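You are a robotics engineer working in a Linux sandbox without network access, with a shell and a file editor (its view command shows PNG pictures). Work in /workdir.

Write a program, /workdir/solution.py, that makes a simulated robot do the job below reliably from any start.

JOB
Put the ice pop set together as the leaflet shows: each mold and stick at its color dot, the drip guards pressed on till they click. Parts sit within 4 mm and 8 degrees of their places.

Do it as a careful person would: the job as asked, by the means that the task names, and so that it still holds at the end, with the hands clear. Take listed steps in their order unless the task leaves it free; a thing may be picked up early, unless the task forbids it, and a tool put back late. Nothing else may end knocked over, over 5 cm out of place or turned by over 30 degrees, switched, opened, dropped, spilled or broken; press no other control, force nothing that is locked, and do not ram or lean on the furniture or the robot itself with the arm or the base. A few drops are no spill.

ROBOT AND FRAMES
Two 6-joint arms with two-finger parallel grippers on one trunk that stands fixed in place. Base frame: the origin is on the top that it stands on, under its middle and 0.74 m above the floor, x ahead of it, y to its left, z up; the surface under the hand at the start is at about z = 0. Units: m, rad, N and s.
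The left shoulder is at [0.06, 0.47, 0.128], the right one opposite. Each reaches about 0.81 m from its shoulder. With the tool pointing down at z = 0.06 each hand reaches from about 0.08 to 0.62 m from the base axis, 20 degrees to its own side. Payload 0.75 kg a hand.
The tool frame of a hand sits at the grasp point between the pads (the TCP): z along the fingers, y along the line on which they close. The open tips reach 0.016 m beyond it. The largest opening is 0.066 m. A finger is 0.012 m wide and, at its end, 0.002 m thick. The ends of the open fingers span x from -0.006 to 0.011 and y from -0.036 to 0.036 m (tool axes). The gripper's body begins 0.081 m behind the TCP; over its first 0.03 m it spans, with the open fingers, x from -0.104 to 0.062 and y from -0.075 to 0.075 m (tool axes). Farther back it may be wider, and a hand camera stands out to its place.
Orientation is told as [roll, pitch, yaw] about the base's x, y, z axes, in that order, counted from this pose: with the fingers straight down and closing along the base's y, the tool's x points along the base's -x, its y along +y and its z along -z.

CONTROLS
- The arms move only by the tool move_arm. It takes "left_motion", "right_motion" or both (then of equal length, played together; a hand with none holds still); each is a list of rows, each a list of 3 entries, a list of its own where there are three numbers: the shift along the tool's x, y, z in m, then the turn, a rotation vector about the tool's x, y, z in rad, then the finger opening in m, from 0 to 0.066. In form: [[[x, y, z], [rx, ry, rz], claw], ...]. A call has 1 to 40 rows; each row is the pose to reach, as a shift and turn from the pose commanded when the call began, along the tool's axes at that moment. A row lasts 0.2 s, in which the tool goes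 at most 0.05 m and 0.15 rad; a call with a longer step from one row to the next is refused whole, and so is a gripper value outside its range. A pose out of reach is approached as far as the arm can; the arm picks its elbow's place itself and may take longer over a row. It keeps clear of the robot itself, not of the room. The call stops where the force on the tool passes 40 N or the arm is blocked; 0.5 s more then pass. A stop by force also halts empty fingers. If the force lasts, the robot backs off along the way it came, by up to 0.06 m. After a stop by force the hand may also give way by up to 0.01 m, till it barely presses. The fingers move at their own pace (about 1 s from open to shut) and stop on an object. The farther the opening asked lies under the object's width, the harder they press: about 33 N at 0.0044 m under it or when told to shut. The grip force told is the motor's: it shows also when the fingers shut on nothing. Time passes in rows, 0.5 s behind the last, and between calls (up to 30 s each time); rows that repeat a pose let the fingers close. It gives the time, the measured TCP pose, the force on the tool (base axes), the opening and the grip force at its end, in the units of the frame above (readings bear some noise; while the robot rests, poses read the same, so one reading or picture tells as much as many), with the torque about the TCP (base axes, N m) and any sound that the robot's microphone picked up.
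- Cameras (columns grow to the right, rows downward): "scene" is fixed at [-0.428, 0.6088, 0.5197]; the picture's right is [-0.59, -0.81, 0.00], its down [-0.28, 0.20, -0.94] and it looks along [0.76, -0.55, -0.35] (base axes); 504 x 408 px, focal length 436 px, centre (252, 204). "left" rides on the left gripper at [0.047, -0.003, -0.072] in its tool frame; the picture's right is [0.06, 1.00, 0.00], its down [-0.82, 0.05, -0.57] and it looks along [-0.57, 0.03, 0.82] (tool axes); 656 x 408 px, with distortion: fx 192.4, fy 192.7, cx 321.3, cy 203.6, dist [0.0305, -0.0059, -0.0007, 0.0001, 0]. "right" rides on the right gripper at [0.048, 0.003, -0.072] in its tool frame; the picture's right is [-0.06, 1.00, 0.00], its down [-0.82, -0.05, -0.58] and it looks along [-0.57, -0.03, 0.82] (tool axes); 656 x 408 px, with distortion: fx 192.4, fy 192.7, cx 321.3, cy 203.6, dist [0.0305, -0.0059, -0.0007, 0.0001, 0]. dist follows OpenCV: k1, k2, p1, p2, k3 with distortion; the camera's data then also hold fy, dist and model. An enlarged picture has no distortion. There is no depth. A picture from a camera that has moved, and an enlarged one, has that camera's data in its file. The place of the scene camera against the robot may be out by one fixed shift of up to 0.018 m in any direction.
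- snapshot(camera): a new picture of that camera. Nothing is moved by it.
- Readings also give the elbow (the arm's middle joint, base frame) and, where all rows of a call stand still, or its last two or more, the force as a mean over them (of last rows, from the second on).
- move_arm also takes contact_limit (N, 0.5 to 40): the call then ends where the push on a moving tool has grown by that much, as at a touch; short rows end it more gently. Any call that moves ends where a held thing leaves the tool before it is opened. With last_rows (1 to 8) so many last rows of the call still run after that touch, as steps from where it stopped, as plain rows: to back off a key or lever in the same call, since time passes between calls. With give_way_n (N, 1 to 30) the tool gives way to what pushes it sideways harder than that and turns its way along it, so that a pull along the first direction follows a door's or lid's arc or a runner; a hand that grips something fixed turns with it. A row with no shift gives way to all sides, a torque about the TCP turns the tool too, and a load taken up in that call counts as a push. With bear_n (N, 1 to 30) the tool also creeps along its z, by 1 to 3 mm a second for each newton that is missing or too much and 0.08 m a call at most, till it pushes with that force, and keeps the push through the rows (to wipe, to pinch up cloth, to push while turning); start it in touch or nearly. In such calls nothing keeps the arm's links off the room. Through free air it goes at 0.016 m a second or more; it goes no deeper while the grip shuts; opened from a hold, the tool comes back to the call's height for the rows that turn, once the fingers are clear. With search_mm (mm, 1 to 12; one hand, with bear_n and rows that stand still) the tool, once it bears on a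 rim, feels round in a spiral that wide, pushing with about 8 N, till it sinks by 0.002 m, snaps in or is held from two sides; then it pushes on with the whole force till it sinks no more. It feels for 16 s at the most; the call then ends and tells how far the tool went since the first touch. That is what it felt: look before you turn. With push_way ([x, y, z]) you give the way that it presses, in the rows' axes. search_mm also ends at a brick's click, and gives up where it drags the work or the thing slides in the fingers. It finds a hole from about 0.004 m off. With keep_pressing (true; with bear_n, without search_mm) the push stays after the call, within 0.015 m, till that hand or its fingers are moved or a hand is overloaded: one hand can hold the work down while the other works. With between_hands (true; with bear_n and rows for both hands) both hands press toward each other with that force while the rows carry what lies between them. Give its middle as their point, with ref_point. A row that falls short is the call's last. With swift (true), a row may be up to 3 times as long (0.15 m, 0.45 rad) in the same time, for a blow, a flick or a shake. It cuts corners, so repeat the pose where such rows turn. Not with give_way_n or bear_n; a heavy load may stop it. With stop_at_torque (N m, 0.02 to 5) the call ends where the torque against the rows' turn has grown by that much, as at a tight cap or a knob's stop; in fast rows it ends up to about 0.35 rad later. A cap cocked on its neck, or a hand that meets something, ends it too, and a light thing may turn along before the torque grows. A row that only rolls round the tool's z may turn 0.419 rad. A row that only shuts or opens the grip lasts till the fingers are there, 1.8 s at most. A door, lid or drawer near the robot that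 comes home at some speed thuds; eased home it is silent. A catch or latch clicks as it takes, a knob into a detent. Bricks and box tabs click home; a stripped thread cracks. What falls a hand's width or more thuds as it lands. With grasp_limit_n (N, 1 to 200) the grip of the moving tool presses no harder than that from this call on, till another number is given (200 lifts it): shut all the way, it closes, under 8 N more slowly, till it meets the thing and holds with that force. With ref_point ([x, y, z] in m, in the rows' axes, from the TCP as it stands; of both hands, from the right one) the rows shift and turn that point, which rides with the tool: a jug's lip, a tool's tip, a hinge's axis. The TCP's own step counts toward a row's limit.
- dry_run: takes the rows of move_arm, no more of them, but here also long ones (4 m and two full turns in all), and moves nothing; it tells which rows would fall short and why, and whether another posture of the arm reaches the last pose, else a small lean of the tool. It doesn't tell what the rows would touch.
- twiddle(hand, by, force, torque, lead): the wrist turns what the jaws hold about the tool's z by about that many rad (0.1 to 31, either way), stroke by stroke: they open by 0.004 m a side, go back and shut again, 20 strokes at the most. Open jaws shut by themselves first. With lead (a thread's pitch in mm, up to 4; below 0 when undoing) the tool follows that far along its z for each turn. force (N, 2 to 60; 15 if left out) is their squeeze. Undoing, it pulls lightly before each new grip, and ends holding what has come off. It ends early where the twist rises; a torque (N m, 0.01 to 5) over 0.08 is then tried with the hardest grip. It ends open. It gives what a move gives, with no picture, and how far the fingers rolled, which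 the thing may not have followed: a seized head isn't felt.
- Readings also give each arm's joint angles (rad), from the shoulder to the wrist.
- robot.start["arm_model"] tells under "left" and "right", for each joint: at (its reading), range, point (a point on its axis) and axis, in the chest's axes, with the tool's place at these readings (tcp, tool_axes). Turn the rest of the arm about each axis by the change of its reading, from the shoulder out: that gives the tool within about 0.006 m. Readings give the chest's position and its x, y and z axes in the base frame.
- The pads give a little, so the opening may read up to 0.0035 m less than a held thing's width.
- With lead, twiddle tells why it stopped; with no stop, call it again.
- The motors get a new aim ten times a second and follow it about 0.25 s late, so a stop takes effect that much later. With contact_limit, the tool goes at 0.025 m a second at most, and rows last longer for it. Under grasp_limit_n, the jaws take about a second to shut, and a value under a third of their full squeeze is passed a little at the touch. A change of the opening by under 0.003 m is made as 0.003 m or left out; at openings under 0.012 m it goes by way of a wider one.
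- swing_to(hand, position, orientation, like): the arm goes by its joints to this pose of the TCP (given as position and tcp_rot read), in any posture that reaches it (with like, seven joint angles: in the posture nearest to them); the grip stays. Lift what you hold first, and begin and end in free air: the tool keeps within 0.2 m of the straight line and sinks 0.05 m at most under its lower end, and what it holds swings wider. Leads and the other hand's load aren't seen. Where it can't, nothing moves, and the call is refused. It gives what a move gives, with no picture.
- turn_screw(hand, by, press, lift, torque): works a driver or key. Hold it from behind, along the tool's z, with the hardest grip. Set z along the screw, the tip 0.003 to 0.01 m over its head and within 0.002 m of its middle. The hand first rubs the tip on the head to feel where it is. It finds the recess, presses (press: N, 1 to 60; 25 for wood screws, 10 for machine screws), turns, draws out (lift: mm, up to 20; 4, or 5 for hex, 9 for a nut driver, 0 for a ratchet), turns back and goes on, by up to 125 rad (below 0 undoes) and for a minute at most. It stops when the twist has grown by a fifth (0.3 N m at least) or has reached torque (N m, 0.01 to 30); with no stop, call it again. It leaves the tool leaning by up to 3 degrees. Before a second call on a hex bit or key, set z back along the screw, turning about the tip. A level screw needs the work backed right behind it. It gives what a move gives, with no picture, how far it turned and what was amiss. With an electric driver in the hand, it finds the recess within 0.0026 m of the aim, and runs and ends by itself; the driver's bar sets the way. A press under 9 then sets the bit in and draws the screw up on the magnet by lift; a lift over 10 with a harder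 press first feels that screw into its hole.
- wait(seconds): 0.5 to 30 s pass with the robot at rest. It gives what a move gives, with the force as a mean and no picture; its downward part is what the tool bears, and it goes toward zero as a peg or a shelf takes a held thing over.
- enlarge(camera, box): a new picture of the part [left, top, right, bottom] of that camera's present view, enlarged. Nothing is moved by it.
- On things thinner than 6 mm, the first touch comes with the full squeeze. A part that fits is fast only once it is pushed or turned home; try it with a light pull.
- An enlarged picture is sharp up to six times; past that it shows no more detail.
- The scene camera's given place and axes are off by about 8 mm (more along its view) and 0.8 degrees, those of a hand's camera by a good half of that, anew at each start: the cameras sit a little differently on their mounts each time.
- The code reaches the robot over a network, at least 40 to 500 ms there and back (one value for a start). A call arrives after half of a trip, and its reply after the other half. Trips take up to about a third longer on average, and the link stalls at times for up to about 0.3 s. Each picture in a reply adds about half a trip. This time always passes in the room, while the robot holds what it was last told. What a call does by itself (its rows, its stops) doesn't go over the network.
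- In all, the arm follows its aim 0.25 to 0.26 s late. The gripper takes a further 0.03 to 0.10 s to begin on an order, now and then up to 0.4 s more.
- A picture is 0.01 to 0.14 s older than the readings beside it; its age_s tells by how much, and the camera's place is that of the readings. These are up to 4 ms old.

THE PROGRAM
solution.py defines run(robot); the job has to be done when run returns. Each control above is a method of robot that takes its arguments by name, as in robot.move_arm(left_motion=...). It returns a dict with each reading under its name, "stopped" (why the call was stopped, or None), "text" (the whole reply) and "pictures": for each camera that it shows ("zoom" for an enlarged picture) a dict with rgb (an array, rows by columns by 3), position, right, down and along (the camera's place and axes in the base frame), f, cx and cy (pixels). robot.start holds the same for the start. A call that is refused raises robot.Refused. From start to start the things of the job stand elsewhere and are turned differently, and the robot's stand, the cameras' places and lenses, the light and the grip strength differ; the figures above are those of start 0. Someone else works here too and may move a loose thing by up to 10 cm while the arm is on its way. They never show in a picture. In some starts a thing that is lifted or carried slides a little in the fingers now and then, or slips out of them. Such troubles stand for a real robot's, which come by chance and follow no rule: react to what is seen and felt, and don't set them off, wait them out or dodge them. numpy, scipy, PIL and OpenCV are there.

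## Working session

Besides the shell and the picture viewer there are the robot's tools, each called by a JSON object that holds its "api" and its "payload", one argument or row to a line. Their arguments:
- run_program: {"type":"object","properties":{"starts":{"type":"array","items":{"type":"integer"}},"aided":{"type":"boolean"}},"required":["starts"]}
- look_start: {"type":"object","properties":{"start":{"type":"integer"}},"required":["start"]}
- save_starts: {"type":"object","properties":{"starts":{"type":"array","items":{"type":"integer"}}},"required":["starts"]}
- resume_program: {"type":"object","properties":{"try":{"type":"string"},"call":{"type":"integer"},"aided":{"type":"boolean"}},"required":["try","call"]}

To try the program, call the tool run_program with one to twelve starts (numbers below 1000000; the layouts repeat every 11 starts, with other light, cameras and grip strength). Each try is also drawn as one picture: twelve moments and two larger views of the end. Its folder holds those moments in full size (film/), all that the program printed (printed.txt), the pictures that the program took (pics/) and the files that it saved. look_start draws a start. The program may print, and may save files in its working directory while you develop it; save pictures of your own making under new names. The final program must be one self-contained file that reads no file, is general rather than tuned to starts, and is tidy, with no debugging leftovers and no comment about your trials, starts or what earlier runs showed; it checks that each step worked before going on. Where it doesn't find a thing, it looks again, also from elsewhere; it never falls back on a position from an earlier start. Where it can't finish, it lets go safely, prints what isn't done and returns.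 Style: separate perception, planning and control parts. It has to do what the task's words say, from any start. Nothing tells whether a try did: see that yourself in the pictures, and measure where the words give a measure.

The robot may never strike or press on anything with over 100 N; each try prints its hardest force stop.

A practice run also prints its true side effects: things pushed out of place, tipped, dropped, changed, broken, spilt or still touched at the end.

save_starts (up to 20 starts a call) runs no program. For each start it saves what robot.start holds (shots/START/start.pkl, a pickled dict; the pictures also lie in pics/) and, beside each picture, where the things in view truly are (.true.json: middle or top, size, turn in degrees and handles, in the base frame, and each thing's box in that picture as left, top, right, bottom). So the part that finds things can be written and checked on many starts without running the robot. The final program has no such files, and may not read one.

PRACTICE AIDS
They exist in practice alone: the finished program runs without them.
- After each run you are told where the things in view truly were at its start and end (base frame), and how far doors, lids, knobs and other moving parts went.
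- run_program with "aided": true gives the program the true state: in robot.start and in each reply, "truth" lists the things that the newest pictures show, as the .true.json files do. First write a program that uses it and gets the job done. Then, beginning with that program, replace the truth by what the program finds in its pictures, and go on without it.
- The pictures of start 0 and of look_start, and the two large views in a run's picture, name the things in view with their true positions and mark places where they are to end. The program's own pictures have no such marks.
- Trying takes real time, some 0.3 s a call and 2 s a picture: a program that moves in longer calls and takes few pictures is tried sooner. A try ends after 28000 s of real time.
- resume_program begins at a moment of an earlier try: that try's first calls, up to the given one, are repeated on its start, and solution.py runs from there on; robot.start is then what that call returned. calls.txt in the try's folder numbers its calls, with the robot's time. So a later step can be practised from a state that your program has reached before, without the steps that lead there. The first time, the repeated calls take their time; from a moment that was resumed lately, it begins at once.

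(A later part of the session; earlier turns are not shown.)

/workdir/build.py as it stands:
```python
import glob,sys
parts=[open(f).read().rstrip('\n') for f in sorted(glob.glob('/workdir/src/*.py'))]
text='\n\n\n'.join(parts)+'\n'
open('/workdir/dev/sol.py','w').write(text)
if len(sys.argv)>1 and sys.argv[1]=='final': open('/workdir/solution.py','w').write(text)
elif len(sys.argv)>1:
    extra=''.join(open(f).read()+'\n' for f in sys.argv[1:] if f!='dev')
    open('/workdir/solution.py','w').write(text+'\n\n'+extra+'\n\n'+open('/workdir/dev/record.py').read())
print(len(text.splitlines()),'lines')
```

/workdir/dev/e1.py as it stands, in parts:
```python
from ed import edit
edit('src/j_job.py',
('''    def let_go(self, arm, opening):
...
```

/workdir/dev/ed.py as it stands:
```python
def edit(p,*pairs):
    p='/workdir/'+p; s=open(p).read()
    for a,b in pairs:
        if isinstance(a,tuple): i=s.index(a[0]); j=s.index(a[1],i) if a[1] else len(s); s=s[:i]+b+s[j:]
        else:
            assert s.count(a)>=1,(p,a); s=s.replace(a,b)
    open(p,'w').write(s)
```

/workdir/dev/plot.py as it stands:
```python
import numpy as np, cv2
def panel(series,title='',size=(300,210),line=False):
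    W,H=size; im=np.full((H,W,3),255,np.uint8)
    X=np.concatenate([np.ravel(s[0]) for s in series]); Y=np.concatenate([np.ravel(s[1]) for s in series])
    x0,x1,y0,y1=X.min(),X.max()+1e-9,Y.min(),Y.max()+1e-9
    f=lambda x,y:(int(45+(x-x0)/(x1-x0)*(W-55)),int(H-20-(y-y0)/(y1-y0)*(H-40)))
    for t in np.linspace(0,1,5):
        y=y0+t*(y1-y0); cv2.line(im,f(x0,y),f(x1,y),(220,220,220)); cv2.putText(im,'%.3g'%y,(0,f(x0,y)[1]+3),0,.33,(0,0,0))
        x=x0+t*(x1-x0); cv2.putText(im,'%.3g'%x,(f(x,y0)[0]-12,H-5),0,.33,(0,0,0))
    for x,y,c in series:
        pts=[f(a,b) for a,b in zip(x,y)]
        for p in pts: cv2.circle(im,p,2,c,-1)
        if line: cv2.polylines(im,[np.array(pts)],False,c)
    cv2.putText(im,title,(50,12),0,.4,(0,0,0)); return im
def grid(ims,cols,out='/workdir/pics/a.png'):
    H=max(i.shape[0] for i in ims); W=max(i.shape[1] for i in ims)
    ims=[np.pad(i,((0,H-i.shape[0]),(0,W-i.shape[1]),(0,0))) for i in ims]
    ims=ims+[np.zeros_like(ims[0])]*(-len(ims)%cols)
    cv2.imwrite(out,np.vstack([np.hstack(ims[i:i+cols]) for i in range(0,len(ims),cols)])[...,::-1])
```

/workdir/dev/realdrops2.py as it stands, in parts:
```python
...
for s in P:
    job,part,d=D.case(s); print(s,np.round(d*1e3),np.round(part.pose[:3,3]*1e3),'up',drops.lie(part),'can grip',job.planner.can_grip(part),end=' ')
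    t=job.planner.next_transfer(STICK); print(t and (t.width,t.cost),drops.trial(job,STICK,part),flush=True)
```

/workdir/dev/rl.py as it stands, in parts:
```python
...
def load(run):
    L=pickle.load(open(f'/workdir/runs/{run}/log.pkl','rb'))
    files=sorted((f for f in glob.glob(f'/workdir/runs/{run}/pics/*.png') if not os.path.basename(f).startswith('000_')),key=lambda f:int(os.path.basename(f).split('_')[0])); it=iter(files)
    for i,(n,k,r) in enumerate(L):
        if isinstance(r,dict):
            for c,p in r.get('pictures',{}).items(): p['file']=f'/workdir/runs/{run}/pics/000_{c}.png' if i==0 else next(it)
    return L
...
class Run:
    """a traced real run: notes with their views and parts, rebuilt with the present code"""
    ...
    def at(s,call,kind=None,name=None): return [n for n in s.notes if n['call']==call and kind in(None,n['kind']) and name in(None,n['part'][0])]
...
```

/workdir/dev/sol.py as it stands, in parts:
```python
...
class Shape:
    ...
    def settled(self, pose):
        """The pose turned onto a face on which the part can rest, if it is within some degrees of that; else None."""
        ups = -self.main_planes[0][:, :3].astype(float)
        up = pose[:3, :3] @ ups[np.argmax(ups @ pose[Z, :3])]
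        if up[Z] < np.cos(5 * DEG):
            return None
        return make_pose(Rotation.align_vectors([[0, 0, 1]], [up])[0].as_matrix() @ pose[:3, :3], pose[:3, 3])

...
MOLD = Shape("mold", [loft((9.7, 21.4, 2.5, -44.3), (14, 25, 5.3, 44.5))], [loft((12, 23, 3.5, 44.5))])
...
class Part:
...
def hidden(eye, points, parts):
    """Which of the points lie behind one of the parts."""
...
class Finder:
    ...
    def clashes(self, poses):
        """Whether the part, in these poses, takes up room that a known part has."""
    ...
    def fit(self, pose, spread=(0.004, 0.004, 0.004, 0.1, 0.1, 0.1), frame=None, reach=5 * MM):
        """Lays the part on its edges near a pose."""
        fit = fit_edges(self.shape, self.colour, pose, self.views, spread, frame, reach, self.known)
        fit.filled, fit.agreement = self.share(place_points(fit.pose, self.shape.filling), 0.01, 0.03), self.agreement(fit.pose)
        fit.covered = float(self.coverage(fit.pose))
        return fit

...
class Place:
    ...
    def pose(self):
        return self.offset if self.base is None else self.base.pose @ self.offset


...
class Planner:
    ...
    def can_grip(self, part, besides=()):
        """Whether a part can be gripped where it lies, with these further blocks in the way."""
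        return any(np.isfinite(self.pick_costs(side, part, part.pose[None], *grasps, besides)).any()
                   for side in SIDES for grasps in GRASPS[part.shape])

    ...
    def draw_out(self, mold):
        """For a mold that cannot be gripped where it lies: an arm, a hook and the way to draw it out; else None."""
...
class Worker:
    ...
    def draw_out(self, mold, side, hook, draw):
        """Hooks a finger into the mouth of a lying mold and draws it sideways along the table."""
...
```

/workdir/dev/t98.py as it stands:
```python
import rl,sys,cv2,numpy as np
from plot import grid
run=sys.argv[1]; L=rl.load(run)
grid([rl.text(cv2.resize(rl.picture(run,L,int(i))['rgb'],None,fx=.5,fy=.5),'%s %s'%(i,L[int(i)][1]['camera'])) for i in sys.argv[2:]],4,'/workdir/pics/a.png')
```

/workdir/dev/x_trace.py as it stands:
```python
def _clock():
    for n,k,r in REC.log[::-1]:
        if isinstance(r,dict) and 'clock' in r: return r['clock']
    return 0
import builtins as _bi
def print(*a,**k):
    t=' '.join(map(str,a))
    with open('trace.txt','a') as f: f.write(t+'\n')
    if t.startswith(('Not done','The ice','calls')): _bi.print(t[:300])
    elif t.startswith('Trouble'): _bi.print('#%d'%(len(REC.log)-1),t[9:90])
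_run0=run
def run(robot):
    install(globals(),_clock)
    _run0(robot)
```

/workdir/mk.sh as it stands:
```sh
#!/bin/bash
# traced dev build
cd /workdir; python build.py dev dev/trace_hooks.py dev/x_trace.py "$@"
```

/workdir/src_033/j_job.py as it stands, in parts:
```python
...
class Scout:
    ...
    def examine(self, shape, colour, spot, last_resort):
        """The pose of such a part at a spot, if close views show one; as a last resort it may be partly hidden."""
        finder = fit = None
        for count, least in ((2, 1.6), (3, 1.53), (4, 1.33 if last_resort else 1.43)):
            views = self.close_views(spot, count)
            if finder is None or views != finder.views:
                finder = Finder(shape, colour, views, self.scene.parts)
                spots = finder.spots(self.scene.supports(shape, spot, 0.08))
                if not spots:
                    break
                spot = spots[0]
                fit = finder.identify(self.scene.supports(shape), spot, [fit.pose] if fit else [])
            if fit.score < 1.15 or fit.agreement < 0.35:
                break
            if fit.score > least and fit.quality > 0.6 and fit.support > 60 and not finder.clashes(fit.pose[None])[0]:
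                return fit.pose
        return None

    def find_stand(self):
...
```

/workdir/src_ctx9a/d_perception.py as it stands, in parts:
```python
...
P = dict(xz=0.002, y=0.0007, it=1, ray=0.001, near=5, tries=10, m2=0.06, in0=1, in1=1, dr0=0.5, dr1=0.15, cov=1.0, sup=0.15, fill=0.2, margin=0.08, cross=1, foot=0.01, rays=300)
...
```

View /workdir/pics/a.png

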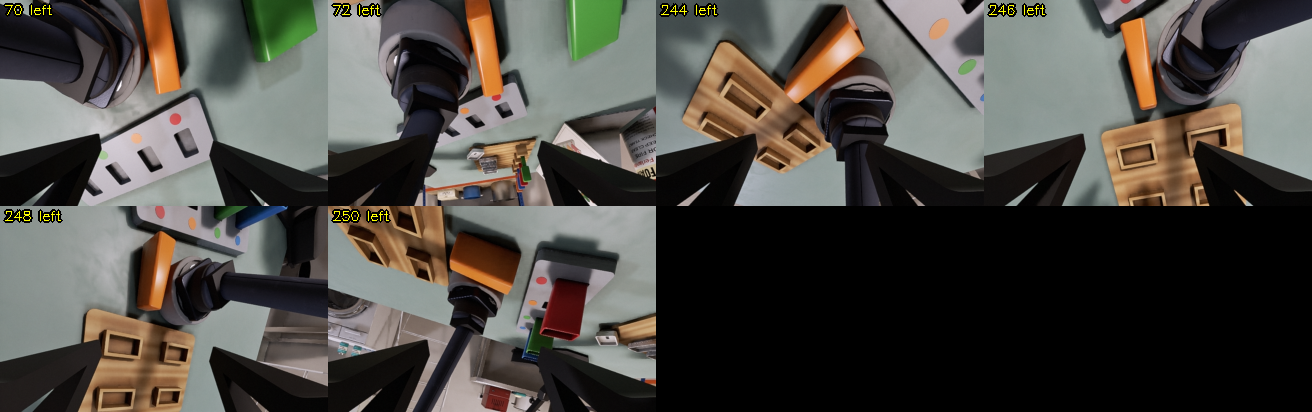

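```bash
cd /workdir/dev && export OMP_NUM_THREADS=1 && for r in $(ls -d ../runs/0{26,27,29,30,31,32,33}_start* | xargs -n1 basename); do s=${r##*start}; if [ $((s%11)) = 6 ]; then echo "== $r"; grep -E "identify [a-z]* mold at .*: [3-6][0-9] [3-6][0-9] " ../runs/$r/trace.txt | head -4 | cut -c1-130; fi; done; echo; echo "accepted with 2 views and not level:"; grep -hE "identify .*(mold|guard|stick) at .* views 2" ../runs/0{31,32,33}_start*/trace.txt | awk '{for(i=1;i<=NF;i++) if($i=="tilt") t=$(i+1); n++; if(!(t<6||(t>83&&t<97)||t>174)) m++} END{print m" of "n}'; sleep 200; cat out/st127.txt
```

```text
== 026_start17
 461 #179 identify orange mold at 69 25 44: 47 47 23 tilt 88 q0.65 f0.44 a0.33 c1.00 n147 views 2 (1.8s)
 477 #183 identify orange mold at 61 30 44: 43 50 28 tilt 91 q0.68 f0.73 a0.60 c0.90 n146 views 2 (2.1s)
 477 #183 identify orange mold at 61 30 44: 46 46 24 tilt 88 q0.61 f0.61 a0.52 c0.93 n207 views 3 (2.8s)
 486 #185 identify orange mold at 56 35 44: 47 47 24 tilt 88 q0.62 f0.64 a0.55 c0.96 n262 views 4 (4.3s)
== 026_start28
 214 #73 identify orange mold at 44 46 44: 45 46 24 tilt 89 q0.69 f0.71 a0.58 c0.91 n165 views 2 (7.4s)
 220 #75 identify orange mold at 87 12 23: 45 46 23 tilt 89 q0.71 f0.76 a0.66 c0.93 n243 views 3 (7.6s)
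 240 #81 identify orange mold at 72 28 36: 47 47 22 tilt 88 q0.70 f0.75 a0.64 c0.93 n292 views 4 (12.5s)
== 026_start6
 193 #73 identify orange mold at 56 34 44: 46 47 23 tilt 89 q0.78 f0.65 a0.52 c0.90 n198 views 2 (5.8s)
 200 #75 identify orange mold at 51 40 44: 47 47 23 tilt 89 q0.75 f0.73 a0.61 c0.91 n262 views 3 (14.3s)
 208 #77 identify orange mold at 51 40 44: 47 47 24 tilt 88 q0.69 f0.74 a0.66 c0.94 n316 views 4 (8.2s)
== 027_start39
 184 #69 identify orange mold at 23 57 24: 33 48 17 tilt 88 q0.61 f0.76 a0.59 c0.96 n209 views 2 (14.8s)
 197 #73 identify orange mold at 68 28 23: 47 47 24 tilt 88 q0.73 f0.80 a0.65 c0.94 n265 views 3 (4.1s)
 207 #77 identify orange mold at 57 37 35: 47 47 23 tilt 88 q0.83 f0.85 a0.72 c0.93 n437 views 4 (16.1s)
== 029_start6
 188 #74 identify orange mold at 51 40 44: 46 47 23 tilt 89 q0.79 f0.68 a0.55 c0.90 n198 views 2 (3.1s)
 188 #74 identify orange mold at 48 48 23: 46 47 24 tilt 89 q0.69 f0.57 a0.48 c0.93 n256 views 3 (11.4s)
 203 #78 identify orange mold at 51 40 44: 46 47 23 tilt 89 q0.69 f0.77 a0.68 c0.94 n327 views 4 (14.1s)
== 031_start105
 216 #75 identify orange mold at 51 40 44: 45 49 30 tilt 98 q0.89 f0.83 a0.68 c0.96 n169 views 2 (9.3s)
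== 032_start116
 254 #78 identify orange mold at 82 17 35: 51 40 37 tilt 104 q0.60 f0.83 a0.68 c0.93 n124 views 2 (13.7s)
 264 #80 identify orange mold at 46 55 44: 47 47 23 tilt 89 q0.65 f0.73 a0.61 c0.94 n232 views 3 (17.5s)
 278 #84 identify orange mold at 87 12 23: 47 47 23 tilt 89 q0.68 f0.71 a0.62 c0.90 n318 views 4 (34.6s)
== 033_start127
 205 #72 identify orange mold at 51 40 44: 42 50 39 tilt 108 q0.73 f0.97 a0.81 c0.97 n124 views 2 (2.2s)
 664 #246 identify orange mold at 45 51 44: 48 47 25 tilt 87 q0.67 f0.81 a0.65 c0.89 n150 views 2 (3.6s)
 672 #248 identify orange mold at 55 46 44: 47 48 24 tilt 89 q0.69 f0.79 a0.66 c0.88 n234 views 3 (6.3s)
 682 #250 identify orange mold at 47 47 23: 48 48 24 tilt 89 q0.69 f0.83 a0.70 c0.93 n312 views 4 (5.4s)

accepted with 2 views and not level:
89 of 562
saved 98
saved 251
saved 259
```

```bash
cd /workdir && sed -n '/^class Fit/,/^def /p;/^class Finder/,/^def seek_stand/p' src/d_perception.py | head -190
```

```text
class Fit:
    pose: np.ndarray
    quality: float = 0.0  # the share of the expected edges that were found; middling where few are expected
    support: float = 0.0  # their number
    information: np.ndarray = None  # how firmly they fix the pose
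    filled: float = 0.0  # how well the part's colour fills it
    agreement: float = 0.0  # that, less how far the colour runs on round it
    covered: float = 0.0  # how much of the patch of that colour it covers

    @property
    def score(self):
        return self.quality + 0.5 * (self.agreement + self.covered)


@dataclass
class Edges:
    """Expected edges: how they move (pixels) with the pose and with the view, and the strength at offsets across each."""
    motion: np.ndarray
    offsets: np.ndarray
    strength: np.ndarray
    fitting: np.ndarray  # how well the colour inside suits the part
    weights: np.ndarray
    scale: np.ndarray


def hidden(eye, points, parts):
class Finder:
    """Looks for a part of one shape and colour: first where the colour agrees in all views, then by its edges."""

    def __init__(self, shape, colour, views, known=()):
        self.shape, self.colour, self.views, self.known = shape, colour, views, known
        self.labels = [unexplained(view, known, colour) for view in views]
        self.around = rounded_outline(shape.half[X] + 0.012, shape.half[Y] + 0.012, 0.012, 0, 2)
        self.weights = np.array([0, 0.1, 0.7, 1, 1, 1] + [0.5] * 4, np.float32)
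        self.weights[colour] = 1
        self.patches = []

    def share(self, points, doubt=0.3, hope=0.0):
        """The share of each row of points that has the colour, over all views and a fraction of one that is assumed."""
        count = np.full(points.shape[:-2], points.shape[-2])
        hits, total = hope * count, (hope + doubt) * count
        for view, labels in zip(self.views, self.labels):
            found = labels_at(view, labels, points)
            hits, total = hits + (found == self.colour).sum(-1), total + self.weights[found].sum(-1)
        return hits / total

    def agreement(self, poses, count=None):
        """How well the colour fills the part in these poses and ends round it."""
        halo = 0.7 if self.colour == WHITE else 0.2
        return self.share(place_points(poses, self.shape.filling[:count])) - halo * self.share(place_points(poses, self.around))

    def sample_patches(self, spot):
        """Samples, in each view, the rays of the patch of the colour that lies most nearly on a spot."""
        steps = np.linspace(-1, 1, 81) * (length(self.shape.half) + 0.012)
        plane = np.stack(np.meshgrid(steps, steps, [0.0]), -1)[:, :, 0]
        off_centre, random, self.patches = length(plane) / steps[-1], np.random.default_rng(0), []
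        for view, labels in zip(self.views, self.labels):
            eye = view.camera[:3, 3]
            points = spot + plane @ Rotation.align_vectors([spot - eye], [[0, 0, 1]])[0].as_matrix().T
            coloured = (labels_at(view, labels, points) == self.colour) & (off_centre < 1)
            patches, count = ndimage.label(coloured)
            if count:
                sizes = np.bincount(patches.ravel(), np.exp(-4 * off_centre.ravel() ** 2))[1:]
                chosen = points[np.isin(patches, 1 + np.flatnonzero(sizes > 0.3 * sizes.max()))]
                self.patches.append((eye, random.permutation(chosen)[:300] - eye))

    def coverage(self, poses, count=None):
        """The share of the patches that the part covers in these poses."""
        back = invert(poses.reshape(-1, 4, 4))
        met = [self.shape.met_by(place_points(back, eye[None])[:, 0], rays[:count] @ np.swapaxes(back[:, :3, :3], 1, 2))
               for eye, rays in self.patches]
        return (np.hstack(met).mean(1) if met else np.ones(len(back))).reshape(poses.shape[:-2])

    def clashes(self, poses):
        """Whether the part, in these poses, takes up room that a known part has."""
        points = place_points(poses, self.shape.filling[:16])
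        inside = np.zeros(points.shape[:-1], bool)
        for part in self.known:
            near = length(poses[..., :3, 3] - part.pose[:3, 3]) < length(part.shape.half)
            if self.shape is not STICK or part.shape is STICK or not part.fixed:
                for block in part.blocks():
                    inside[near] |= block.distance(points[near].reshape(-1, 3)).reshape(-1, 16) < 0
        return inside.mean(-1) > 0.55

    def guesses(self, supports, count, yaw_step):
        """Poses at rest on these points that agree with the colour, the best first."""
        random, poses = np.random.default_rng(0), []
        for axis, angle in RESTS[self.shape]:
            rest = self.shape.resting(turn(axis, angle * DEG))
            middle = place_points(rest, self.shape.filling).mean(0)
            centres = supports + (0, 0, middle[Z])
            centres = random.permutation(centres[self.share(centres[:, None]) > 0.4])[:count * 8 // len(RESTS[self.shape])]
            yaws = np.arange(0, 360 if angle % 180 or self.shape is STAND else 180, yaw_step) * DEG
            poses.append((shift(*centres.T)[:, None] @ turn(Z, yaws) @ shift(*-middle) @ rest).reshape(-1, 4, 4))
        poses = np.concatenate(poses)
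        scores = self.agreement(poses, 16)
        scores[scores > 0.35] *= ~self.clashes(poses[scores > 0.35])
        order = np.argsort(-scores)
        return poses[order[scores[order] > 0.35]]

    def spots(self, supports):
        """The places where such a part may lie, the likeliest first."""
        centres, spots = self.guesses(supports, 200, 30)[:, :3, 3], []
        while len(centres):
            spots.append(centres[0])
            centres = centres[length(centres[:, :2] - centres[0, :2]) > 0.7 * length(self.shape.half[:2]) + 0.015]
        return spots

    def polish(self, pose):
        """Samples its way to the nearby pose that agrees best with the colour."""
        spread = np.array([0.005, 0.005, 0.003, 0.1, 0.1, 0.15]) * (1, 1, *[self.shape is not STAND] * 3, 1) + 1e-6
        random, mean, width, frame = np.random.default_rng(0), np.zeros(6), spread, shift(*pose[:3, 3])
        for _ in range(5):
            twists = random.normal(mean, width, (120, 6))
            poses = frame @ from_twist(twists) @ invert(frame) @ pose
            sunk = np.maximum(-place_points(poses, self.shape.filling)[..., Z].min(1), 0)
            scores = self.agreement(poses) + self.coverage(poses) - 0.003 * np.square(twists / spread).sum(1) - 10 * sunk
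            best = twists[np.argsort(-scores)[:15]]
            mean, width = best.mean(0), 0.8 * best.std(0) + 0.3 * width
        return frame @ from_twist(mean) @ invert(frame) @ pose

    def fit(self, pose, spread=(0.004, 0.004, 0.004, 0.1, 0.1, 0.1), frame=None, reach=5 * MM):
        """Lays the part on its edges near a pose."""
        fit = fit_edges(self.shape, self.colour, pose, self.views, spread, frame, reach, self.known)
        fit.filled, fit.agreement = self.share(place_points(fit.pose, self.shape.filling), 0.01, 0.03), self.agreement(fit.pose)
        fit.covered = float(self.coverage(fit.pose))
        return fit

    def best_fit(self, pose, spread, frame=None):
        """The better of a fit that stays near a pose and one that looks farther."""
        return max((self.fit(pose, spread, frame, reach) for reach in (2 * MM, 5 * MM)), key=lambda fit: fit.quality)

    def identify(self, supports, spot, hints=()):
        """The best fit, in whatever way of lying, near a spot; the hints are poses worth trying."""
        self.sample_patches(spot)
        near = length(supports[:, :2] - spot[:2]) < 0.02 + 0.2 * length(self.shape.half)
        poses, fits = self.guesses(supports[near], 150, 15)[:6000], [Fit(shift(*spot)), *map(self.fit, hints)]
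        poses = poses[np.argsort(-self.agreement(poses, 16) - self.coverage(poses, 30))]
        while len(poses) and len(fits) < (5 if self.shape is STAND else 20):
            fits.append(self.fit(self.polish(poses[0])))
            alike = np.einsum("ji,nji->ni", poses[0, :3, :3], poses[:, :3, :3])
            poses = poses[(alike[:, Z] < 0.93) | ((alike[:, X] if self.shape is STAND else np.abs(alike[:, X])) < 0.9)]
        random = np.random.default_rng(0)
        middle, heights = shift(*self.shape.pieces[0].mean(0)), np.unique(supports[near, Z].round(3))

        def merit(fit):
            afloat = np.abs(place_points(fit.pose, self.shape.corners)[:, Z].min() - heights).min(initial=1)
            flat = self.shape.settled(fit.pose) is not None
            return fit.score + 0.1 * np.log(fit.support + 1) + 0.06 * flat - np.clip(30 * afloat - 0.08, 0, 0.2)

        for attempt in range(24 if len(fits) > 1 and self.shape is not STAND else 0):
            fits.sort(key=merit, reverse=True)
            over = middle @ turn(Y, np.pi * (attempt % 4 == 0)) @ invert(middle)
            fits.append(self.fit(fits[attempt % 3].pose @ over @ from_twist(random.normal(0, [0.002] * 3 + [0.12] * 3))))
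        return max(fits, key=merit)


def sight_stand(view, guess):
    """The stand in a view whose camera may be some centimetres and degrees from where it is thought to be."""
    finder = Finder(STAND, WHITE, [view])
    fits = [finder.fit(guess @ turn(Z, flip), [0.008] * 3 + [0.04] * 3, view.camera, reach)
            for flip in (0, np.pi) for reach in (0.03, 0.015, 0.006)]
    best = max(fits, key=lambda fit: fit.quality).pose
    # The slots repeat, so that fit may be off by one or two of them.
    fits = [finder.fit(best @ shift(slots * SLOT_PITCH), [0.01] * 3 + [0.1] * 3, reach=(2 + abs(slots)) * MM) for slots in range(-2, 3)]
    return max(fits, key=lambda fit: fit.quality * fit.support)


def seek_stand(view, supports):
```

```bash
cd /workdir/dev && export OMP_NUM_THREADS=1 && cat > t123.py <<'E'
import rl,state,numpy as np,time
from sol import *
np.set_printoptions(precision=3,suppress=True,linewidth=200)
good=[n for n in rl.Run('033_start127').at(250,'identify')][-1]['pose']
for c in (98,251):
    job=state.load('033_start127',c); sc=job.scene; P=job.planner
    print(c,[(p.colour,p.slot,np.round(p.pose[:3,3]*1e3)) for p in sc.parts if p.shape is MOLD])
    m=[p for p in sc.parts if p.shape is MOLD and p.colour==sc.dots[1]]
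    if not m: m=[Part(MOLD,sc.dots[1],good)]; sc.parts+=m
    m=m[0]
    def rep(tag):
        d=P.draw_out(m); print('  ',tag,'can grip',P.can_grip(m),'draw',d and d[0],flush=True)
    rep('as it was'); m.pose=good; rep('right pose')
    for o in [p for p in sc.parts if p.shape is MOLD and p.fixed]:
        sc.parts.remove(o); rep('without slot %d'%o.slot); sc.parts.append(o)
E
python t123.py
```

```text
98 [(6, None, array([-122.,  321.,   11.])), (7, None, array([42., 50., 39.])), (8, None, array([122., 136.,  14.])), (9, None, array([-141.,  125.,   53.]))]
   as it was can grip False draw None
   right pose can grip False draw right
251 [(9, 3, array([  56., -197.,   48.])), (8, 2, array([  87., -142.,   48.])), (6, 0, array([147., -34.,  48.]))]
   as it was can grip False draw None
   right pose can grip False draw None
   without slot 3 can grip False draw None
   without slot 2 can grip False draw None
   without slot 0 can grip False draw right
```

```bash
cd /workdir/dev && export OMP_NUM_THREADS=1 && python - <<'E'
from ed import edit
edit('src/j_job.py',
('''        """The pose of such a part at a spot, if close views show one; as a last resort it may be partly hidden."""
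        finder = fit = None
''','''        """The pose of such a part at a spot, if close views show one; as a last resort it may be partly hidden.

        Two views may mistake how a part leans, so one that seems to lean gets a third.
        """
        finder = fit = pose = None
'''),
('''            if fit.score > least and fit.quality > 0.6 and fit.support > 60 and not finder.clashes(fit.pose[None])[0]:
                return fit.pose
        return None
''','''            clear = fit.score > (least if pose is None else 1.33) and fit.quality > 0.6 and fit.support > 60
            if clear and not finder.clashes(fit.pose[None])[0]:
                pose = fit.pose
                if count > 2 or shape.settled(pose) is not None:
                    break
        return pose
'''))
E
cd .. && python build.py && cd dev && ./tr.sh 033_start130 434 940 "refit stand|refit drip guard q0.[6-9]" | cut -c1-170
```

```text
2436 lines
1038 #442 identify blue stick at 318 -336 11: 319 -334 13 tilt 91 q0.90 f0.99 a0.84 c0.99 n221 views 2 (7.5s)
1038 #442 plan red stick slot 0 right w10 grasp-tilt 20 cost 1.1  (7.6s)
1053 #444   refit red stick q0.96 f0.89 a0.66 c1.00 n61 d -0.1 -0.5 -0.6 deg 0.7 0.2 -1.5 
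1070 #452   in hand q0.90 f0.98 a0.70 c0.99 n104 d -0.2 0.4 1.2 deg -0.2 -0.1 -1.5 (2.0s)
1079 #457   in hand q0.91 f0.98 a0.69 c0.99 n96 d -0.1 0.0 0.0 deg -0.0 0.1 0.2 
1088 #461   in hand q0.94 f0.96 a0.52 c1.00 n54 d 0.0 0.3 0.2 deg -0.0 0.0 0.4 
1093 #464   refit red stick q0.92 f0.96 a0.43 c1.00 n40 d 0.5 -0.6 -0.1 deg 0.0 0.0 0.7 
1093 #464 plan blue stick slot 3 right w22 grasp-tilt 53 cost 7.8  (68.7s)
1126 #466   refit blue stick q0.88 f0.98 a0.72 c1.00 n72 d 0.4 -0.1 -1.0 deg 0.2 -0.3 2.8 
1144 #474   in hand q0.86 f0.32 a0.20 c1.00 n83 d -0.3 0.1 -0.1 deg 0.0 -0.0 0.4 
1156 #481   in hand q0.90 f0.40 a0.26 c0.99 n80 d 0.1 0.0 -0.2 deg 0.1 -0.0 0.1 
1163 #485   in hand q0.93 f0.57 a0.36 c0.99 n78 d 0.0 0.0 -0.1 deg 0.0 -0.0 -0.0 
1168 #488   refit blue stick q0.54 f0.96 a0.43 c1.00 n23 d 0.1 4.5 -0.1 deg -0.0 -0.0 0.7 
Trouble: the blue stick is not where it was.
1175 #492 identify blue stick at 55 -79 11: 86 -84 20 tilt 70 q0.27 f0.53 a0.42 c0.75 n30 views 2 (2.3s)
1184 #496 identify blue stick at 117 -117 129: 126 -131 116 tilt 66 q0.42 f0.66 a0.50 c1.00 n83 views 2 (4.4s)
1194 #500 identify blue stick at 115 -85 74: 130 -93 89 tilt 11 q0.97 f0.99 a0.69 c1.00 n127 views 3 (3.8s)
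1194 #500 plan blue stick slot 3 right w10 grasp-tilt 12 cost 0.7  (3.0s)
1208 #502   refit blue stick q0.93 f0.96 a0.41 c1.00 n39 d -0.3 -0.6 -1.1 deg 0.0 0.1 -0.2 
1223 #510   in hand q0.93 f0.98 a0.69 c0.97 n101 d -0.3 0.2 -2.3 deg 1.0 0.1 -0.9 
1223 #510   refit drip guard q0.48 f0.97 a0.43 c1.00 n103 d -3.6 -3.7 -0.1 deg 0.0 -0.1 0.5 
1236 #517   in hand q0.93 f0.98 a0.69 c1.00 n103 d 0.2 1.5 0.7 deg 1.9 -0.3 -0.4 
1236 #517   refit drip guard q0.58 f0.99 a0.43 c1.00 n124 d 0.0 -0.4 0.2 deg -0.1 0.1 -0.9 
1248 #524   in hand q0.91 f0.98 a0.71 c0.99 n102 d 0.3 0.7 -0.2 deg 1.4 -0.6 -0.4 
1260 #531   in hand q0.93 f0.98 a0.71 c1.00 n106 d 0.0 1.0 0.2 deg 2.0 -0.1 0.0 
1263 #534   in hand q0.88 f0.98 a0.70 c1.00 n100 d -0.1 0.2 0.4 deg -0.5 0.1 -0.1 
1275 #541   in hand q0.92 f0.98 a0.70 c1.00 n94 d 0.2 -0.4 -0.3 deg 0.0 -0.0 1.0 
1275 #541   refit drip guard q0.57 f0.98 a0.49 c1.00 n117 d -2.1 -1.4 0.6 deg 0.0 0.0 1.6 
1286 #548   in hand q0.94 f0.98 a0.70 c1.00 n96 d -0.1 -0.1 -0.1 deg 0.0 0.2 0.5 
1294 #553   in hand q0.94 f0.98 a0.71 c1.00 n95 d -0.2 0.3 -1.7 deg -0.0 0.3 0.1 
1300 #557   in hand q0.93 f0.99 a0.73 c0.99 n106 d -0.3 0.4 -0.3 deg 1.1 0.2 -0.9 
1312 #564   in hand q0.95 f0.99 a0.72 c1.00 n109 d -0.1 0.0 0.0 deg 0.1 0.1 -0.0 
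1323 #571   in hand q0.96 f0.99 a0.72 c1.00 n110 d -0.1 0.0 -0.0 deg 0.2 0.1 0.2 
1335 #578   in hand q0.96 f0.99 a0.72 c1.00 n110 d 0.0 0.1 0.1 deg 0.0 -0.1 -0.0 
Trouble: the blue stick is not in line.
1340 #582   in hand q0.94 f0.99 a0.72 c0.99 n107 d 0.0 0.0 0.1 deg 0.1 -0.0 -0.1 
1352 #589   in hand q0.95 f0.99 a0.73 c1.00 n110 d 0.1 0.1 -0.1 deg 0.3 -0.2 -0.1 
1352 #589   refit drip guard q0.59 f0.99 a0.55 c1.00 n128 d 0.3 -1.2 -0.1 deg 0.0 0.1 -0.2 
1364 #596   in hand q0.96 f0.98 a0.72 c1.00 n111 d 0.0 0.1 0.1 deg 0.1 -0.0 0.0 
1376 #603   in hand q0.95 f0.99 a0.73 c0.99 n108 d 0.1 -0.4 0.1 deg -0.7 -0.3 -0.1 
Trouble: the blue stick is not in line.
1381 #607   in hand q0.95 f0.99 a0.73 c0.99 n109 d -0.0 0.0 0.1 deg -0.1 0.1 0.2 
1393 #614   in hand q0.95 f0.99 a0.73 c1.00 n110 d -0.1 -0.0 -0.1 deg 0.2 0.2 -0.1 
1393 #614   refit drip guard q0.59 f0.99 a0.55 c1.00 n127 d -0.4 0.6 -0.2 deg 0.0 0.0 -0.5 
1404 #621   in hand q0.95 f0.99 a0.73 c1.00 n109 d -0.0 0.0 0.1 deg 0.0 0.0 -0.0 
1404 #621   refit drip guard q0.59 f0.99 a0.55 c1.00 n128 d -0.5 -0.5 0.2 deg -0.1 0.0 -0.2 
1416 #628   in hand q0.95 f0.99 a0.73 c1.00 n108 d 0.1 -0.3 0.2 deg -0.8 -0.0 0.2 
Trouble: the blue stick is not in line.
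1422 #632   in hand q0.95 f0.99 a0.73 c0.98 n108 d -0.0 -0.2 0.0 deg -0.2 -0.0 -0.1 
1434 #639   in hand q0.96 f0.99 a0.73 c1.00 n110 d -0.1 0.2 0.0 deg 0.4 0.2 -0.0 
1446 #646   in hand q0.95 f0.99 a0.73 c1.00 n108 d -0.1 0.1 0.1 deg 0.2 0.1 0.1 
1457 #653   in hand q0.96 f0.97 a0.71 c0.99 n108 d 0.2 -1.1 0.2 deg -1.7 -0.3 -0.2 
Trouble: the blue stick is not in line.
1463 #657   in hand q0.92 f0.99 a0.73 c0.99 n104 d -0.0 0.1 0.1 deg 0.2 -0.0 -0.1 
1475 #664   in hand q0.95 f0.99 a0.72 c0.99 n107 d -0.3 -0.0 -0.3 deg 0.7 0.5 0.3 
1488 #671   in hand q0.95 f0.99 a0.72 c0.97 n108 d 0.0 0.1 0.0 deg 0.1 -0.0 -0.0 
Trouble: the part does not go in.
1497 #676   in hand q0.60 f0.78 a0.56 c0.80 n56 d -0.5 23.6 14.7 deg -8.0 -0.3 -0.7 
1497 #676   refit drip guard q0.33 f0.80 a0.22 c1.00 n50 d -3.7 0.1 -0.1 deg 0.0 -0.1 1.9 
Trouble: the drip guard is not where it was.
1533 #687 identify drip guard at -88 -626 25: -98 -621 21 tilt 96 q0.35 f0.95 a0.43 c0.33 n79 views 2 (4.0s)
1551 #692 identify drip guard at 334 -125 20: 338 -129 20 tilt 138 q0.56 f0.91 a0.60 c0.98 n59 views 2 (2.5s)
1561 #696 identify drip guard at 254 -123 170: 267 -127 163 tilt 88 q0.51 f0.72 a0.33 c0.63 n136 views 3 (4.1s)
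1576 #700 identify drip guard at -93 -80 29: -98 -102 18 tilt 106 q0.46 f0.99 a0.56 c0.35 n127 views 2 (4.5s)
Trouble: the right arm stopped: stopped in row 8 (right hand): the force on the tool passed its limit at 40 N (the readings are from after t
1620 #714 identify drip guard at -108 110 16: -105 123 8 tilt 10 q0.26 f0.94 a0.56 c0.43 n103 views 2 (4.3s)
1620 #714 identify drip guard at 254 -123 170: 247 -113 172 tilt 92 q0.52 f0.97 a0.65 c0.54 n114 views 2 (2.4s)
1657 #725 identify drip guard at 448 -609 18: 451 -599 24 tilt 111 q0.54 f0.98 a0.65 c0.54 n136 views 2 (3.5s)
1670 #729 identify drip guard at -113 -255 16: -111 -270 12 tilt 165 q0.32 f0.99 a0.45 c0.49 n88 views 2 (3.3s)
1670 #729 identify drip guard at -113 -250 16: -112 -270 12 tilt 171 q0.32 f0.98 a0.47 c0.49 n84 views 2 (3.2s)
1685 #733 identify drip guard at -109 -201 16: -110 -213 13 tilt 164 q0.28 f1.00 a0.49 c0.41 n76 views 2 (3.2s)
1685 #733 identify drip guard at -104 -158 25: -108 -179 9 tilt 16 q0.26 f0.90 a0.49 c0.51 n118 views 2 (3.4s)
1695 #735 identify drip guard at -104 -158 25: -102 -155 29 tilt 121 q0.40 f0.99 a0.57 c0.42 n111 views 2 (3.2s)
1720 #744 identify drip guard at 678 -65 25: 705 -59 29 tilt 87 q0.20 f0.99 a0.49 c0.66 n39 views 2 
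1767 #763 identify drip guard at 452 -430 29: 470 -440 23 tilt 49 q0.33 f0.86 a0.65 c0.36 n139 views 2 (3.3s)
1775 #765 identify drip guard at -104 -153 25: -110 -156 13 tilt 161 q0.37 f1.00 a0.54 c0.46 n109 views 2 (3.2s)
1856 #794 identify drip guard at 40 52 29: 32 37 33 tilt 109 q0.44 f0.90 a0.68 c0.76 n121 views 2 (3.6s)
1863 #796 identify drip guard at 40 52 29: 34 38 31 tilt 91 q0.40 f0.95 a0.74 c0.64 n126 views 3 (4.3s)
1887 #804 identify drip guard at -88 115 29: -90 124 22 tilt 96 q0.29 f1.00 a0.54 c0.47 n76 views 2 (3.4s)
1907 #810 identify drip guard at 191 36 29: 190 33 31 tilt 98 q0.72 f0.79 a0.55 c0.97 n150 views 2 (3.2s)
1914 #812 identify drip guard at 191 36 29: 190 33 31 tilt 98 q0.68 f0.72 a0.55 c0.98 n206 views 3 (4.4s)
1923 #814 identify drip guard at 191 36 29: 190 33 30 tilt 98 q0.75 f0.59 a0.47 c0.98 n362 views 4 (6.0s)
1923 #814 plan drip guard slot 3 left w36 grasp-tilt 52 cost 2.5  
1956 #824   in hand q0.92 f0.97 a0.64 c1.00 n248 d -0.1 0.2 -0.3 deg -0.9 -0.0 0.2 
1956 #824   refit blue mold q0.58 f0.75 a0.00 c1.00 n0 d 0.0 0.0 0.0 deg 0.0 0.0 0.0 
1967 #831   in hand q0.92 f0.99 a0.65 c1.00 n248 d 0.0 0.0 0.0 deg 0.0 -0.0 0.0 
1967 #831   refit blue mold q0.83 f0.94 a0.29 c1.00 n15 d -0.5 -3.1 -0.0 deg 0.1 -0.0 0.1 
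Trouble: the part does not go in.
1975 #836   in hand q0.91 f0.97 a0.64 c1.00 n246 d -0.0 -0.0 -0.0 deg 0.4 -0.0 0.0 
1975 #836   refit blue mold q0.58 f0.75 a0.00 c1.00 n0 d 0.0 0.0 0.0 deg 0.0 0.0 0.0 
1986 #843   in hand q0.92 f0.99 a0.60 c1.00 n247 d 0.0 0.0 -0.0 deg -0.1 -0.0 -0.0 
1986 #843   refit blue mold q0.70 f0.82 a0.28 c1.00 n13 d 1.0 0.7 -0.0 deg 0.1 0.0 0.1 
1991 #846   in hand q0.91 f0.98 a0.64 c1.00 n246 d -0.0 -0.0 -0.0 deg 0.0 -0.0 0.0 
2022 #865   press left False force [ 1.8 -4.9 35.2] 
Trouble: the guard did not click.
2042 #878   press left False force [  2.4 -14.9  36.3] 
Trouble: the guard did not click.
2058 #884 identify blue stick at 159 -630 11: 146 -634 15 tilt 92 q0.91 f0.76 a0.62 c0.97 n135 views 2 
2058 #884 plan blue stick slot 3 right w10 grasp-tilt 90 cost 3.8 via 460 -65 11 (20.7s)
2093 #886   refit blue stick q0.96 f0.99 a0.73 c1.00 n103 d 0.1 -3.6 0.5 deg -2.1 0.2 0.6 
2113 #894   in hand q0.93 f0.91 a0.53 c0.98 n88 d 0.4 -2.3 0.1 deg -0.0 -0.4 0.3 
2120 #899   in hand q0.93 f0.93 a0.53 c0.96 n88 d 0.1 -0.3 -0.1 deg -0.0 -0.1 0.0 
2123 #901   in hand q0.92 f0.93 a0.53 c0.97 n88 d 0.1 0.1 -0.0 deg -0.0 -0.1 -0.1 
2127 #904   refit blue stick q0.90 f0.99 a0.73 c1.00 n93 d -0.5 -0.0 1.4 deg -0.5 0.3 0.4 
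2127 #904 plan blue stick slot 3 left w10 grasp-tilt 53 cost 2.8  
2140 #907   refit blue stick q0.93 f0.99 a0.74 c1.00 n72 d -0.1 0.1 -1.7 deg 1.3 -0.1 -0.2 
2158 #915   in hand q0.90 f0.44 a0.24 c1.00 n81 d -0.1 0.5 0.2 deg 0.0 -0.0 0.3 
2169 #922   in hand q0.86 f0.45 a0.24 c0.97 n78 d -0.2 -0.0 -0.1 deg 0.0 0.3 0.0 
2178 #926   in hand q0.84 f0.88 a0.12 c1.00 n43 d 0.2 0.2 0.2 deg -0.0 -0.2 -0.0 
2182 #929   refit blue stick q0.88 f0.90 a0.17 c1.00 n36 d -1.8 -0.2 -0.2 deg -0.0 -0.0 -0.2 
2192 #932   refit orange stick q0.85 f0.98 a0.56 c1.00 n37 d 0.6 -0.1 0.1 deg 0.0 -0.0 -0.4 
2192 #932   refit green stick q0.86 f0.98 a0.63 c1.00 n42 d -1.1 -0.9 0.2 deg 0.1 -0.0 -0.5 
2195 #934   refit red stick q0.93 f0.97 a0.47 c1.00 n38 d 0.4 -0.7 -0.1 deg 0.0 0.0 1.3 
2198 #936   refit blue stick q0.93 f0.98 a0.58 c1.00 n42 d -1.4 -0.4 0.2 deg -0.0 0.0 -0.3 
Not done: no click was heard at the blue dot.
calls 938 real 3293 s in calls 2715 s
```

```bash
cd /workdir/dev && export OMP_NUM_THREADS=1 && python - <<'E'
import rl,numpy as np
L=rl.load('033_start130')
for i,(n,k,r) in enumerate(l[:3] for l in L):
    if isinstance(r,dict) and r.get('heard'): print(i,n,r['heard'],r.get('left_position'),r.get('right_position'))
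for i in (485,488,500,502,510,517,541,671,676,843,846):
    t=[(t['name'][-5:],t['centre']) for t in L[i][2].get('truth') or [] if abs(t['centre'][0]-.13)<.03 and abs(t['centre'][1]+.09)<.03]; print(i,t)
for i in range(846,880):
    r=L[i][2]
    if 'left_position' in r: print(i,r['left_position'],r['left_wrist_force'],r['left_opening'])
print(L[703][2]['text'][:600])
E
python t98.py 033_start130 485 488 502 510 671 676
```

```text
274 move_arm snap [0.2402, 0.4556, 0.316] [0.2981, -0.1524, 0.1119]
304 move_arm snap [0.2401, 0.4556, 0.3161] [0.1839, -0.1107, 0.111]
336 move_arm snap [0.2401, 0.4556, 0.3161] [0.2422, -0.131, 0.1113]
368 move_arm snap [0.2401, 0.4556, 0.3161] [0.1257, -0.0901, 0.1109]
434 move_arm thud [0.2401, 0.4556, 0.3161] [0.3231, -0.3065, 0.2771]
435 move_arm thud [0.2401, 0.4556, 0.3161] [0.323, -0.306, 0.2774]
485 [(' mold', [0.124, -0.092, 0.049]), ('stick', [0.125, -0.092, 0.134]), ('guard', [0.124, -0.092, 0.096])]
488 [(' mold', [0.124, -0.093, 0.049]), ('stick', [0.125, -0.093, 0.089]), ('guard', [0.124, -0.093, 0.096])]
500 [(' mold', [0.124, -0.093, 0.049]), ('stick', [0.125, -0.093, 0.089]), ('guard', [0.124, -0.093, 0.096])]
502 [(' mold', [0.124, -0.093, 0.049]), ('stick', [0.125, -0.093, 0.089]), ('guard', [0.124, -0.093, 0.096])]
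510 [(' mold', [0.133, -0.089, 0.064]), ('stick', [0.128, -0.087, 0.175]), ('guard', [0.133, -0.089, 0.111])]
517 [(' mold', [0.132, -0.087, 0.063]), ('stick', [0.128, -0.087, 0.167]), ('guard', [0.13, -0.087, 0.11])]
541 [(' mold', [0.134, -0.09, 0.065]), ('stick', [0.134, -0.088, 0.156]), ('guard', [0.134, -0.087, 0.112])]
671 [(' mold', [0.145, -0.063, 0.063]), ('guard', [0.145, -0.062, 0.11])]
676 []
843 [(' mold', [0.129, -0.091, 0.059]), ('guard', [0.129, -0.091, 0.106])]
846 [(' mold', [0.13, -0.092, 0.05]), ('guard', [0.129, -0.092, 0.097])]
847 [0.1347, -0.0661, 0.0974] [-0.5, 4.0, 2.8] 0.0482
848 [0.1479, -0.0344, 0.1253] [0.7, -2.1, -1.5] 0.0482
850 [0.142, -0.0823, 0.1556] [0.3, -5.3, 0.0] 0.0103
852 [0.1404, -0.0831, 0.1265] [3.7, -18.2, 2.9] 0.0103
853 [0.1392, -0.0833, 0.1168] [3.2, -19.1, 2.5] 0.0103
854 [0.1394, -0.0833, 0.1149] [1.4, -11.7, 1.3] 0.0103
855 [0.1394, -0.0813, 0.1122] [2.3, -14.0, 2.6] 0.0103
856 [0.1391, -0.0805, 0.1111] [1.0, -9.4, 4.6] 0.0103
857 [0.1395, -0.0802, 0.1108] [0.2, -5.5, 7.7] 0.0103
858 [0.1395, -0.08, 0.1108] [2.0, -13.1, 16.1] 0.0103
859 [0.1396, -0.0799, 0.1108] [0.2, -6.5, 18.0] 0.0103
860 [0.1395, -0.0798, 0.1107] [2.4, -12.2, 24.4] 0.0103
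861 [0.1396, -0.0799, 0.1106] [2.7, -12.1, 27.7] 0.0103
862 [0.1395, -0.0797, 0.1107] [-1.4, 9.5, 19.0] 0.0103
863 [0.1395, -0.0798, 0.1107] [-0.5, 7.5, 24.7] 0.0103
864 [0.1395, -0.0799, 0.1106] [1.1, -1.5, 30.4] 0.0103
865 [0.1396, -0.0804, 0.1106] [1.8, -4.9, 35.2] 0.0103
866 [0.1409, -0.0829, 0.1561] [-1.9, 10.0, -5.9] 0.0103
867 [0.1411, -0.0835, 0.1565] [2.0, -5.7, 1.7] 0.0103
869 [0.1403, -0.0824, 0.125] [4.8, -20.1, 2.2] 0.0103
870 [0.1394, -0.0829, 0.117] [0.8, -3.6, 3.6] 0.0103
871 [0.1409, -0.0826, 0.1111] [1.2, -8.4, 9.0] 0.0103
872 [0.1413, -0.0829, 0.111] [-1.3, 0.7, 11.4] 0.0103
873 [0.1411, -0.0821, 0.1107] [1.4, -11.9, 19.7] 0.0103
874 [0.1409, -0.0819, 0.1107] [-0.1, -3.3, 20.6] 0.0103
875 [0.1409, -0.0816, 0.1107] [-1.0, 0.2, 22.3] 0.0103
876 [0.1407, -0.0812, 0.1107] [0.0, 1.7, 23.2] 0.0103
877 [0.1407, -0.0812, 0.1106] [2.5, -15.1, 34.5] 0.0103
878 [0.1408, -0.0814, 0.1106] [2.4, -14.9, 36.3] 0.0103
879 [0.1411, -0.084, 0.1561] [0.7, -4.9, 0.9] 0.0103
clock: 1594.7
left_position: [0.2427, 0.4541, 0.3127]
left_tcp_rot: [0.039, 0.049, 0.016]
left_wrist_force: [0.3, -1.1, 1.1]
left_torque: [0.06, 0.04, 0.01]
left_opening: 0.0659
left_grasp_force: 0.1
left_joint angles: [0.12, -0.501, 0.0, 1.759, -0.033, 1.937, 0.124]
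left_elbow: [-0.0311, 0.481, 0.4203]
right_position: [0.2097, -0.5726, 0.0971]
right_tcp_rot: [-0.009, -0.037, -1.487]
right_wrist_force: [-1.2, 1.2, -1.4]
right_torque: [-0.18, -0.15, -0.07]
right_opening: 0.0092
right_grasp_force: 32.8
right_joint angles: [-0.562, -0.515, 0.0, 2.503, -0.038, 1.138, 0.939]
right_elbow: [-0.0211, 
```

View /workdir/pics/a.png

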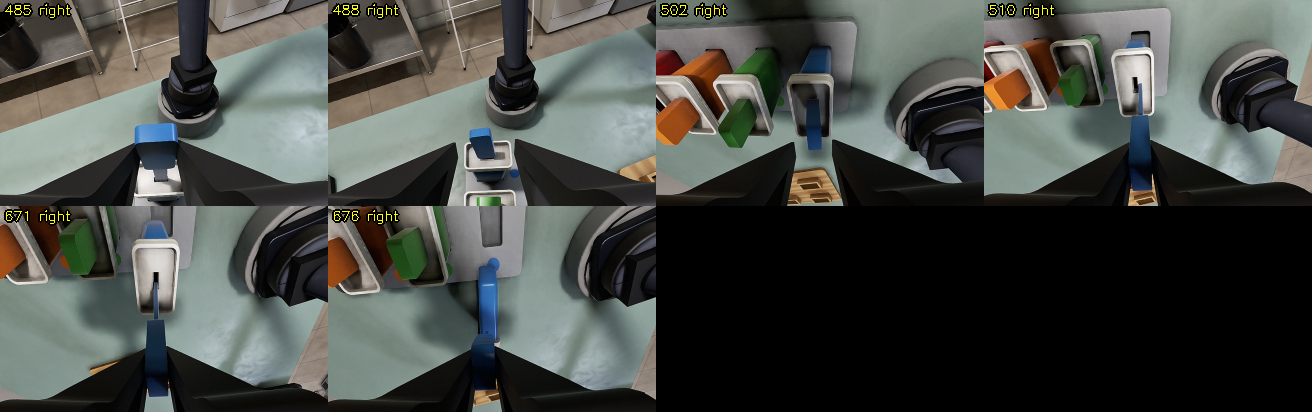

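```bash
cd /workdir && cp -r src src_034 && ./mk.sh && python -m py_compile solution.py
```

```text
2436 lines
```

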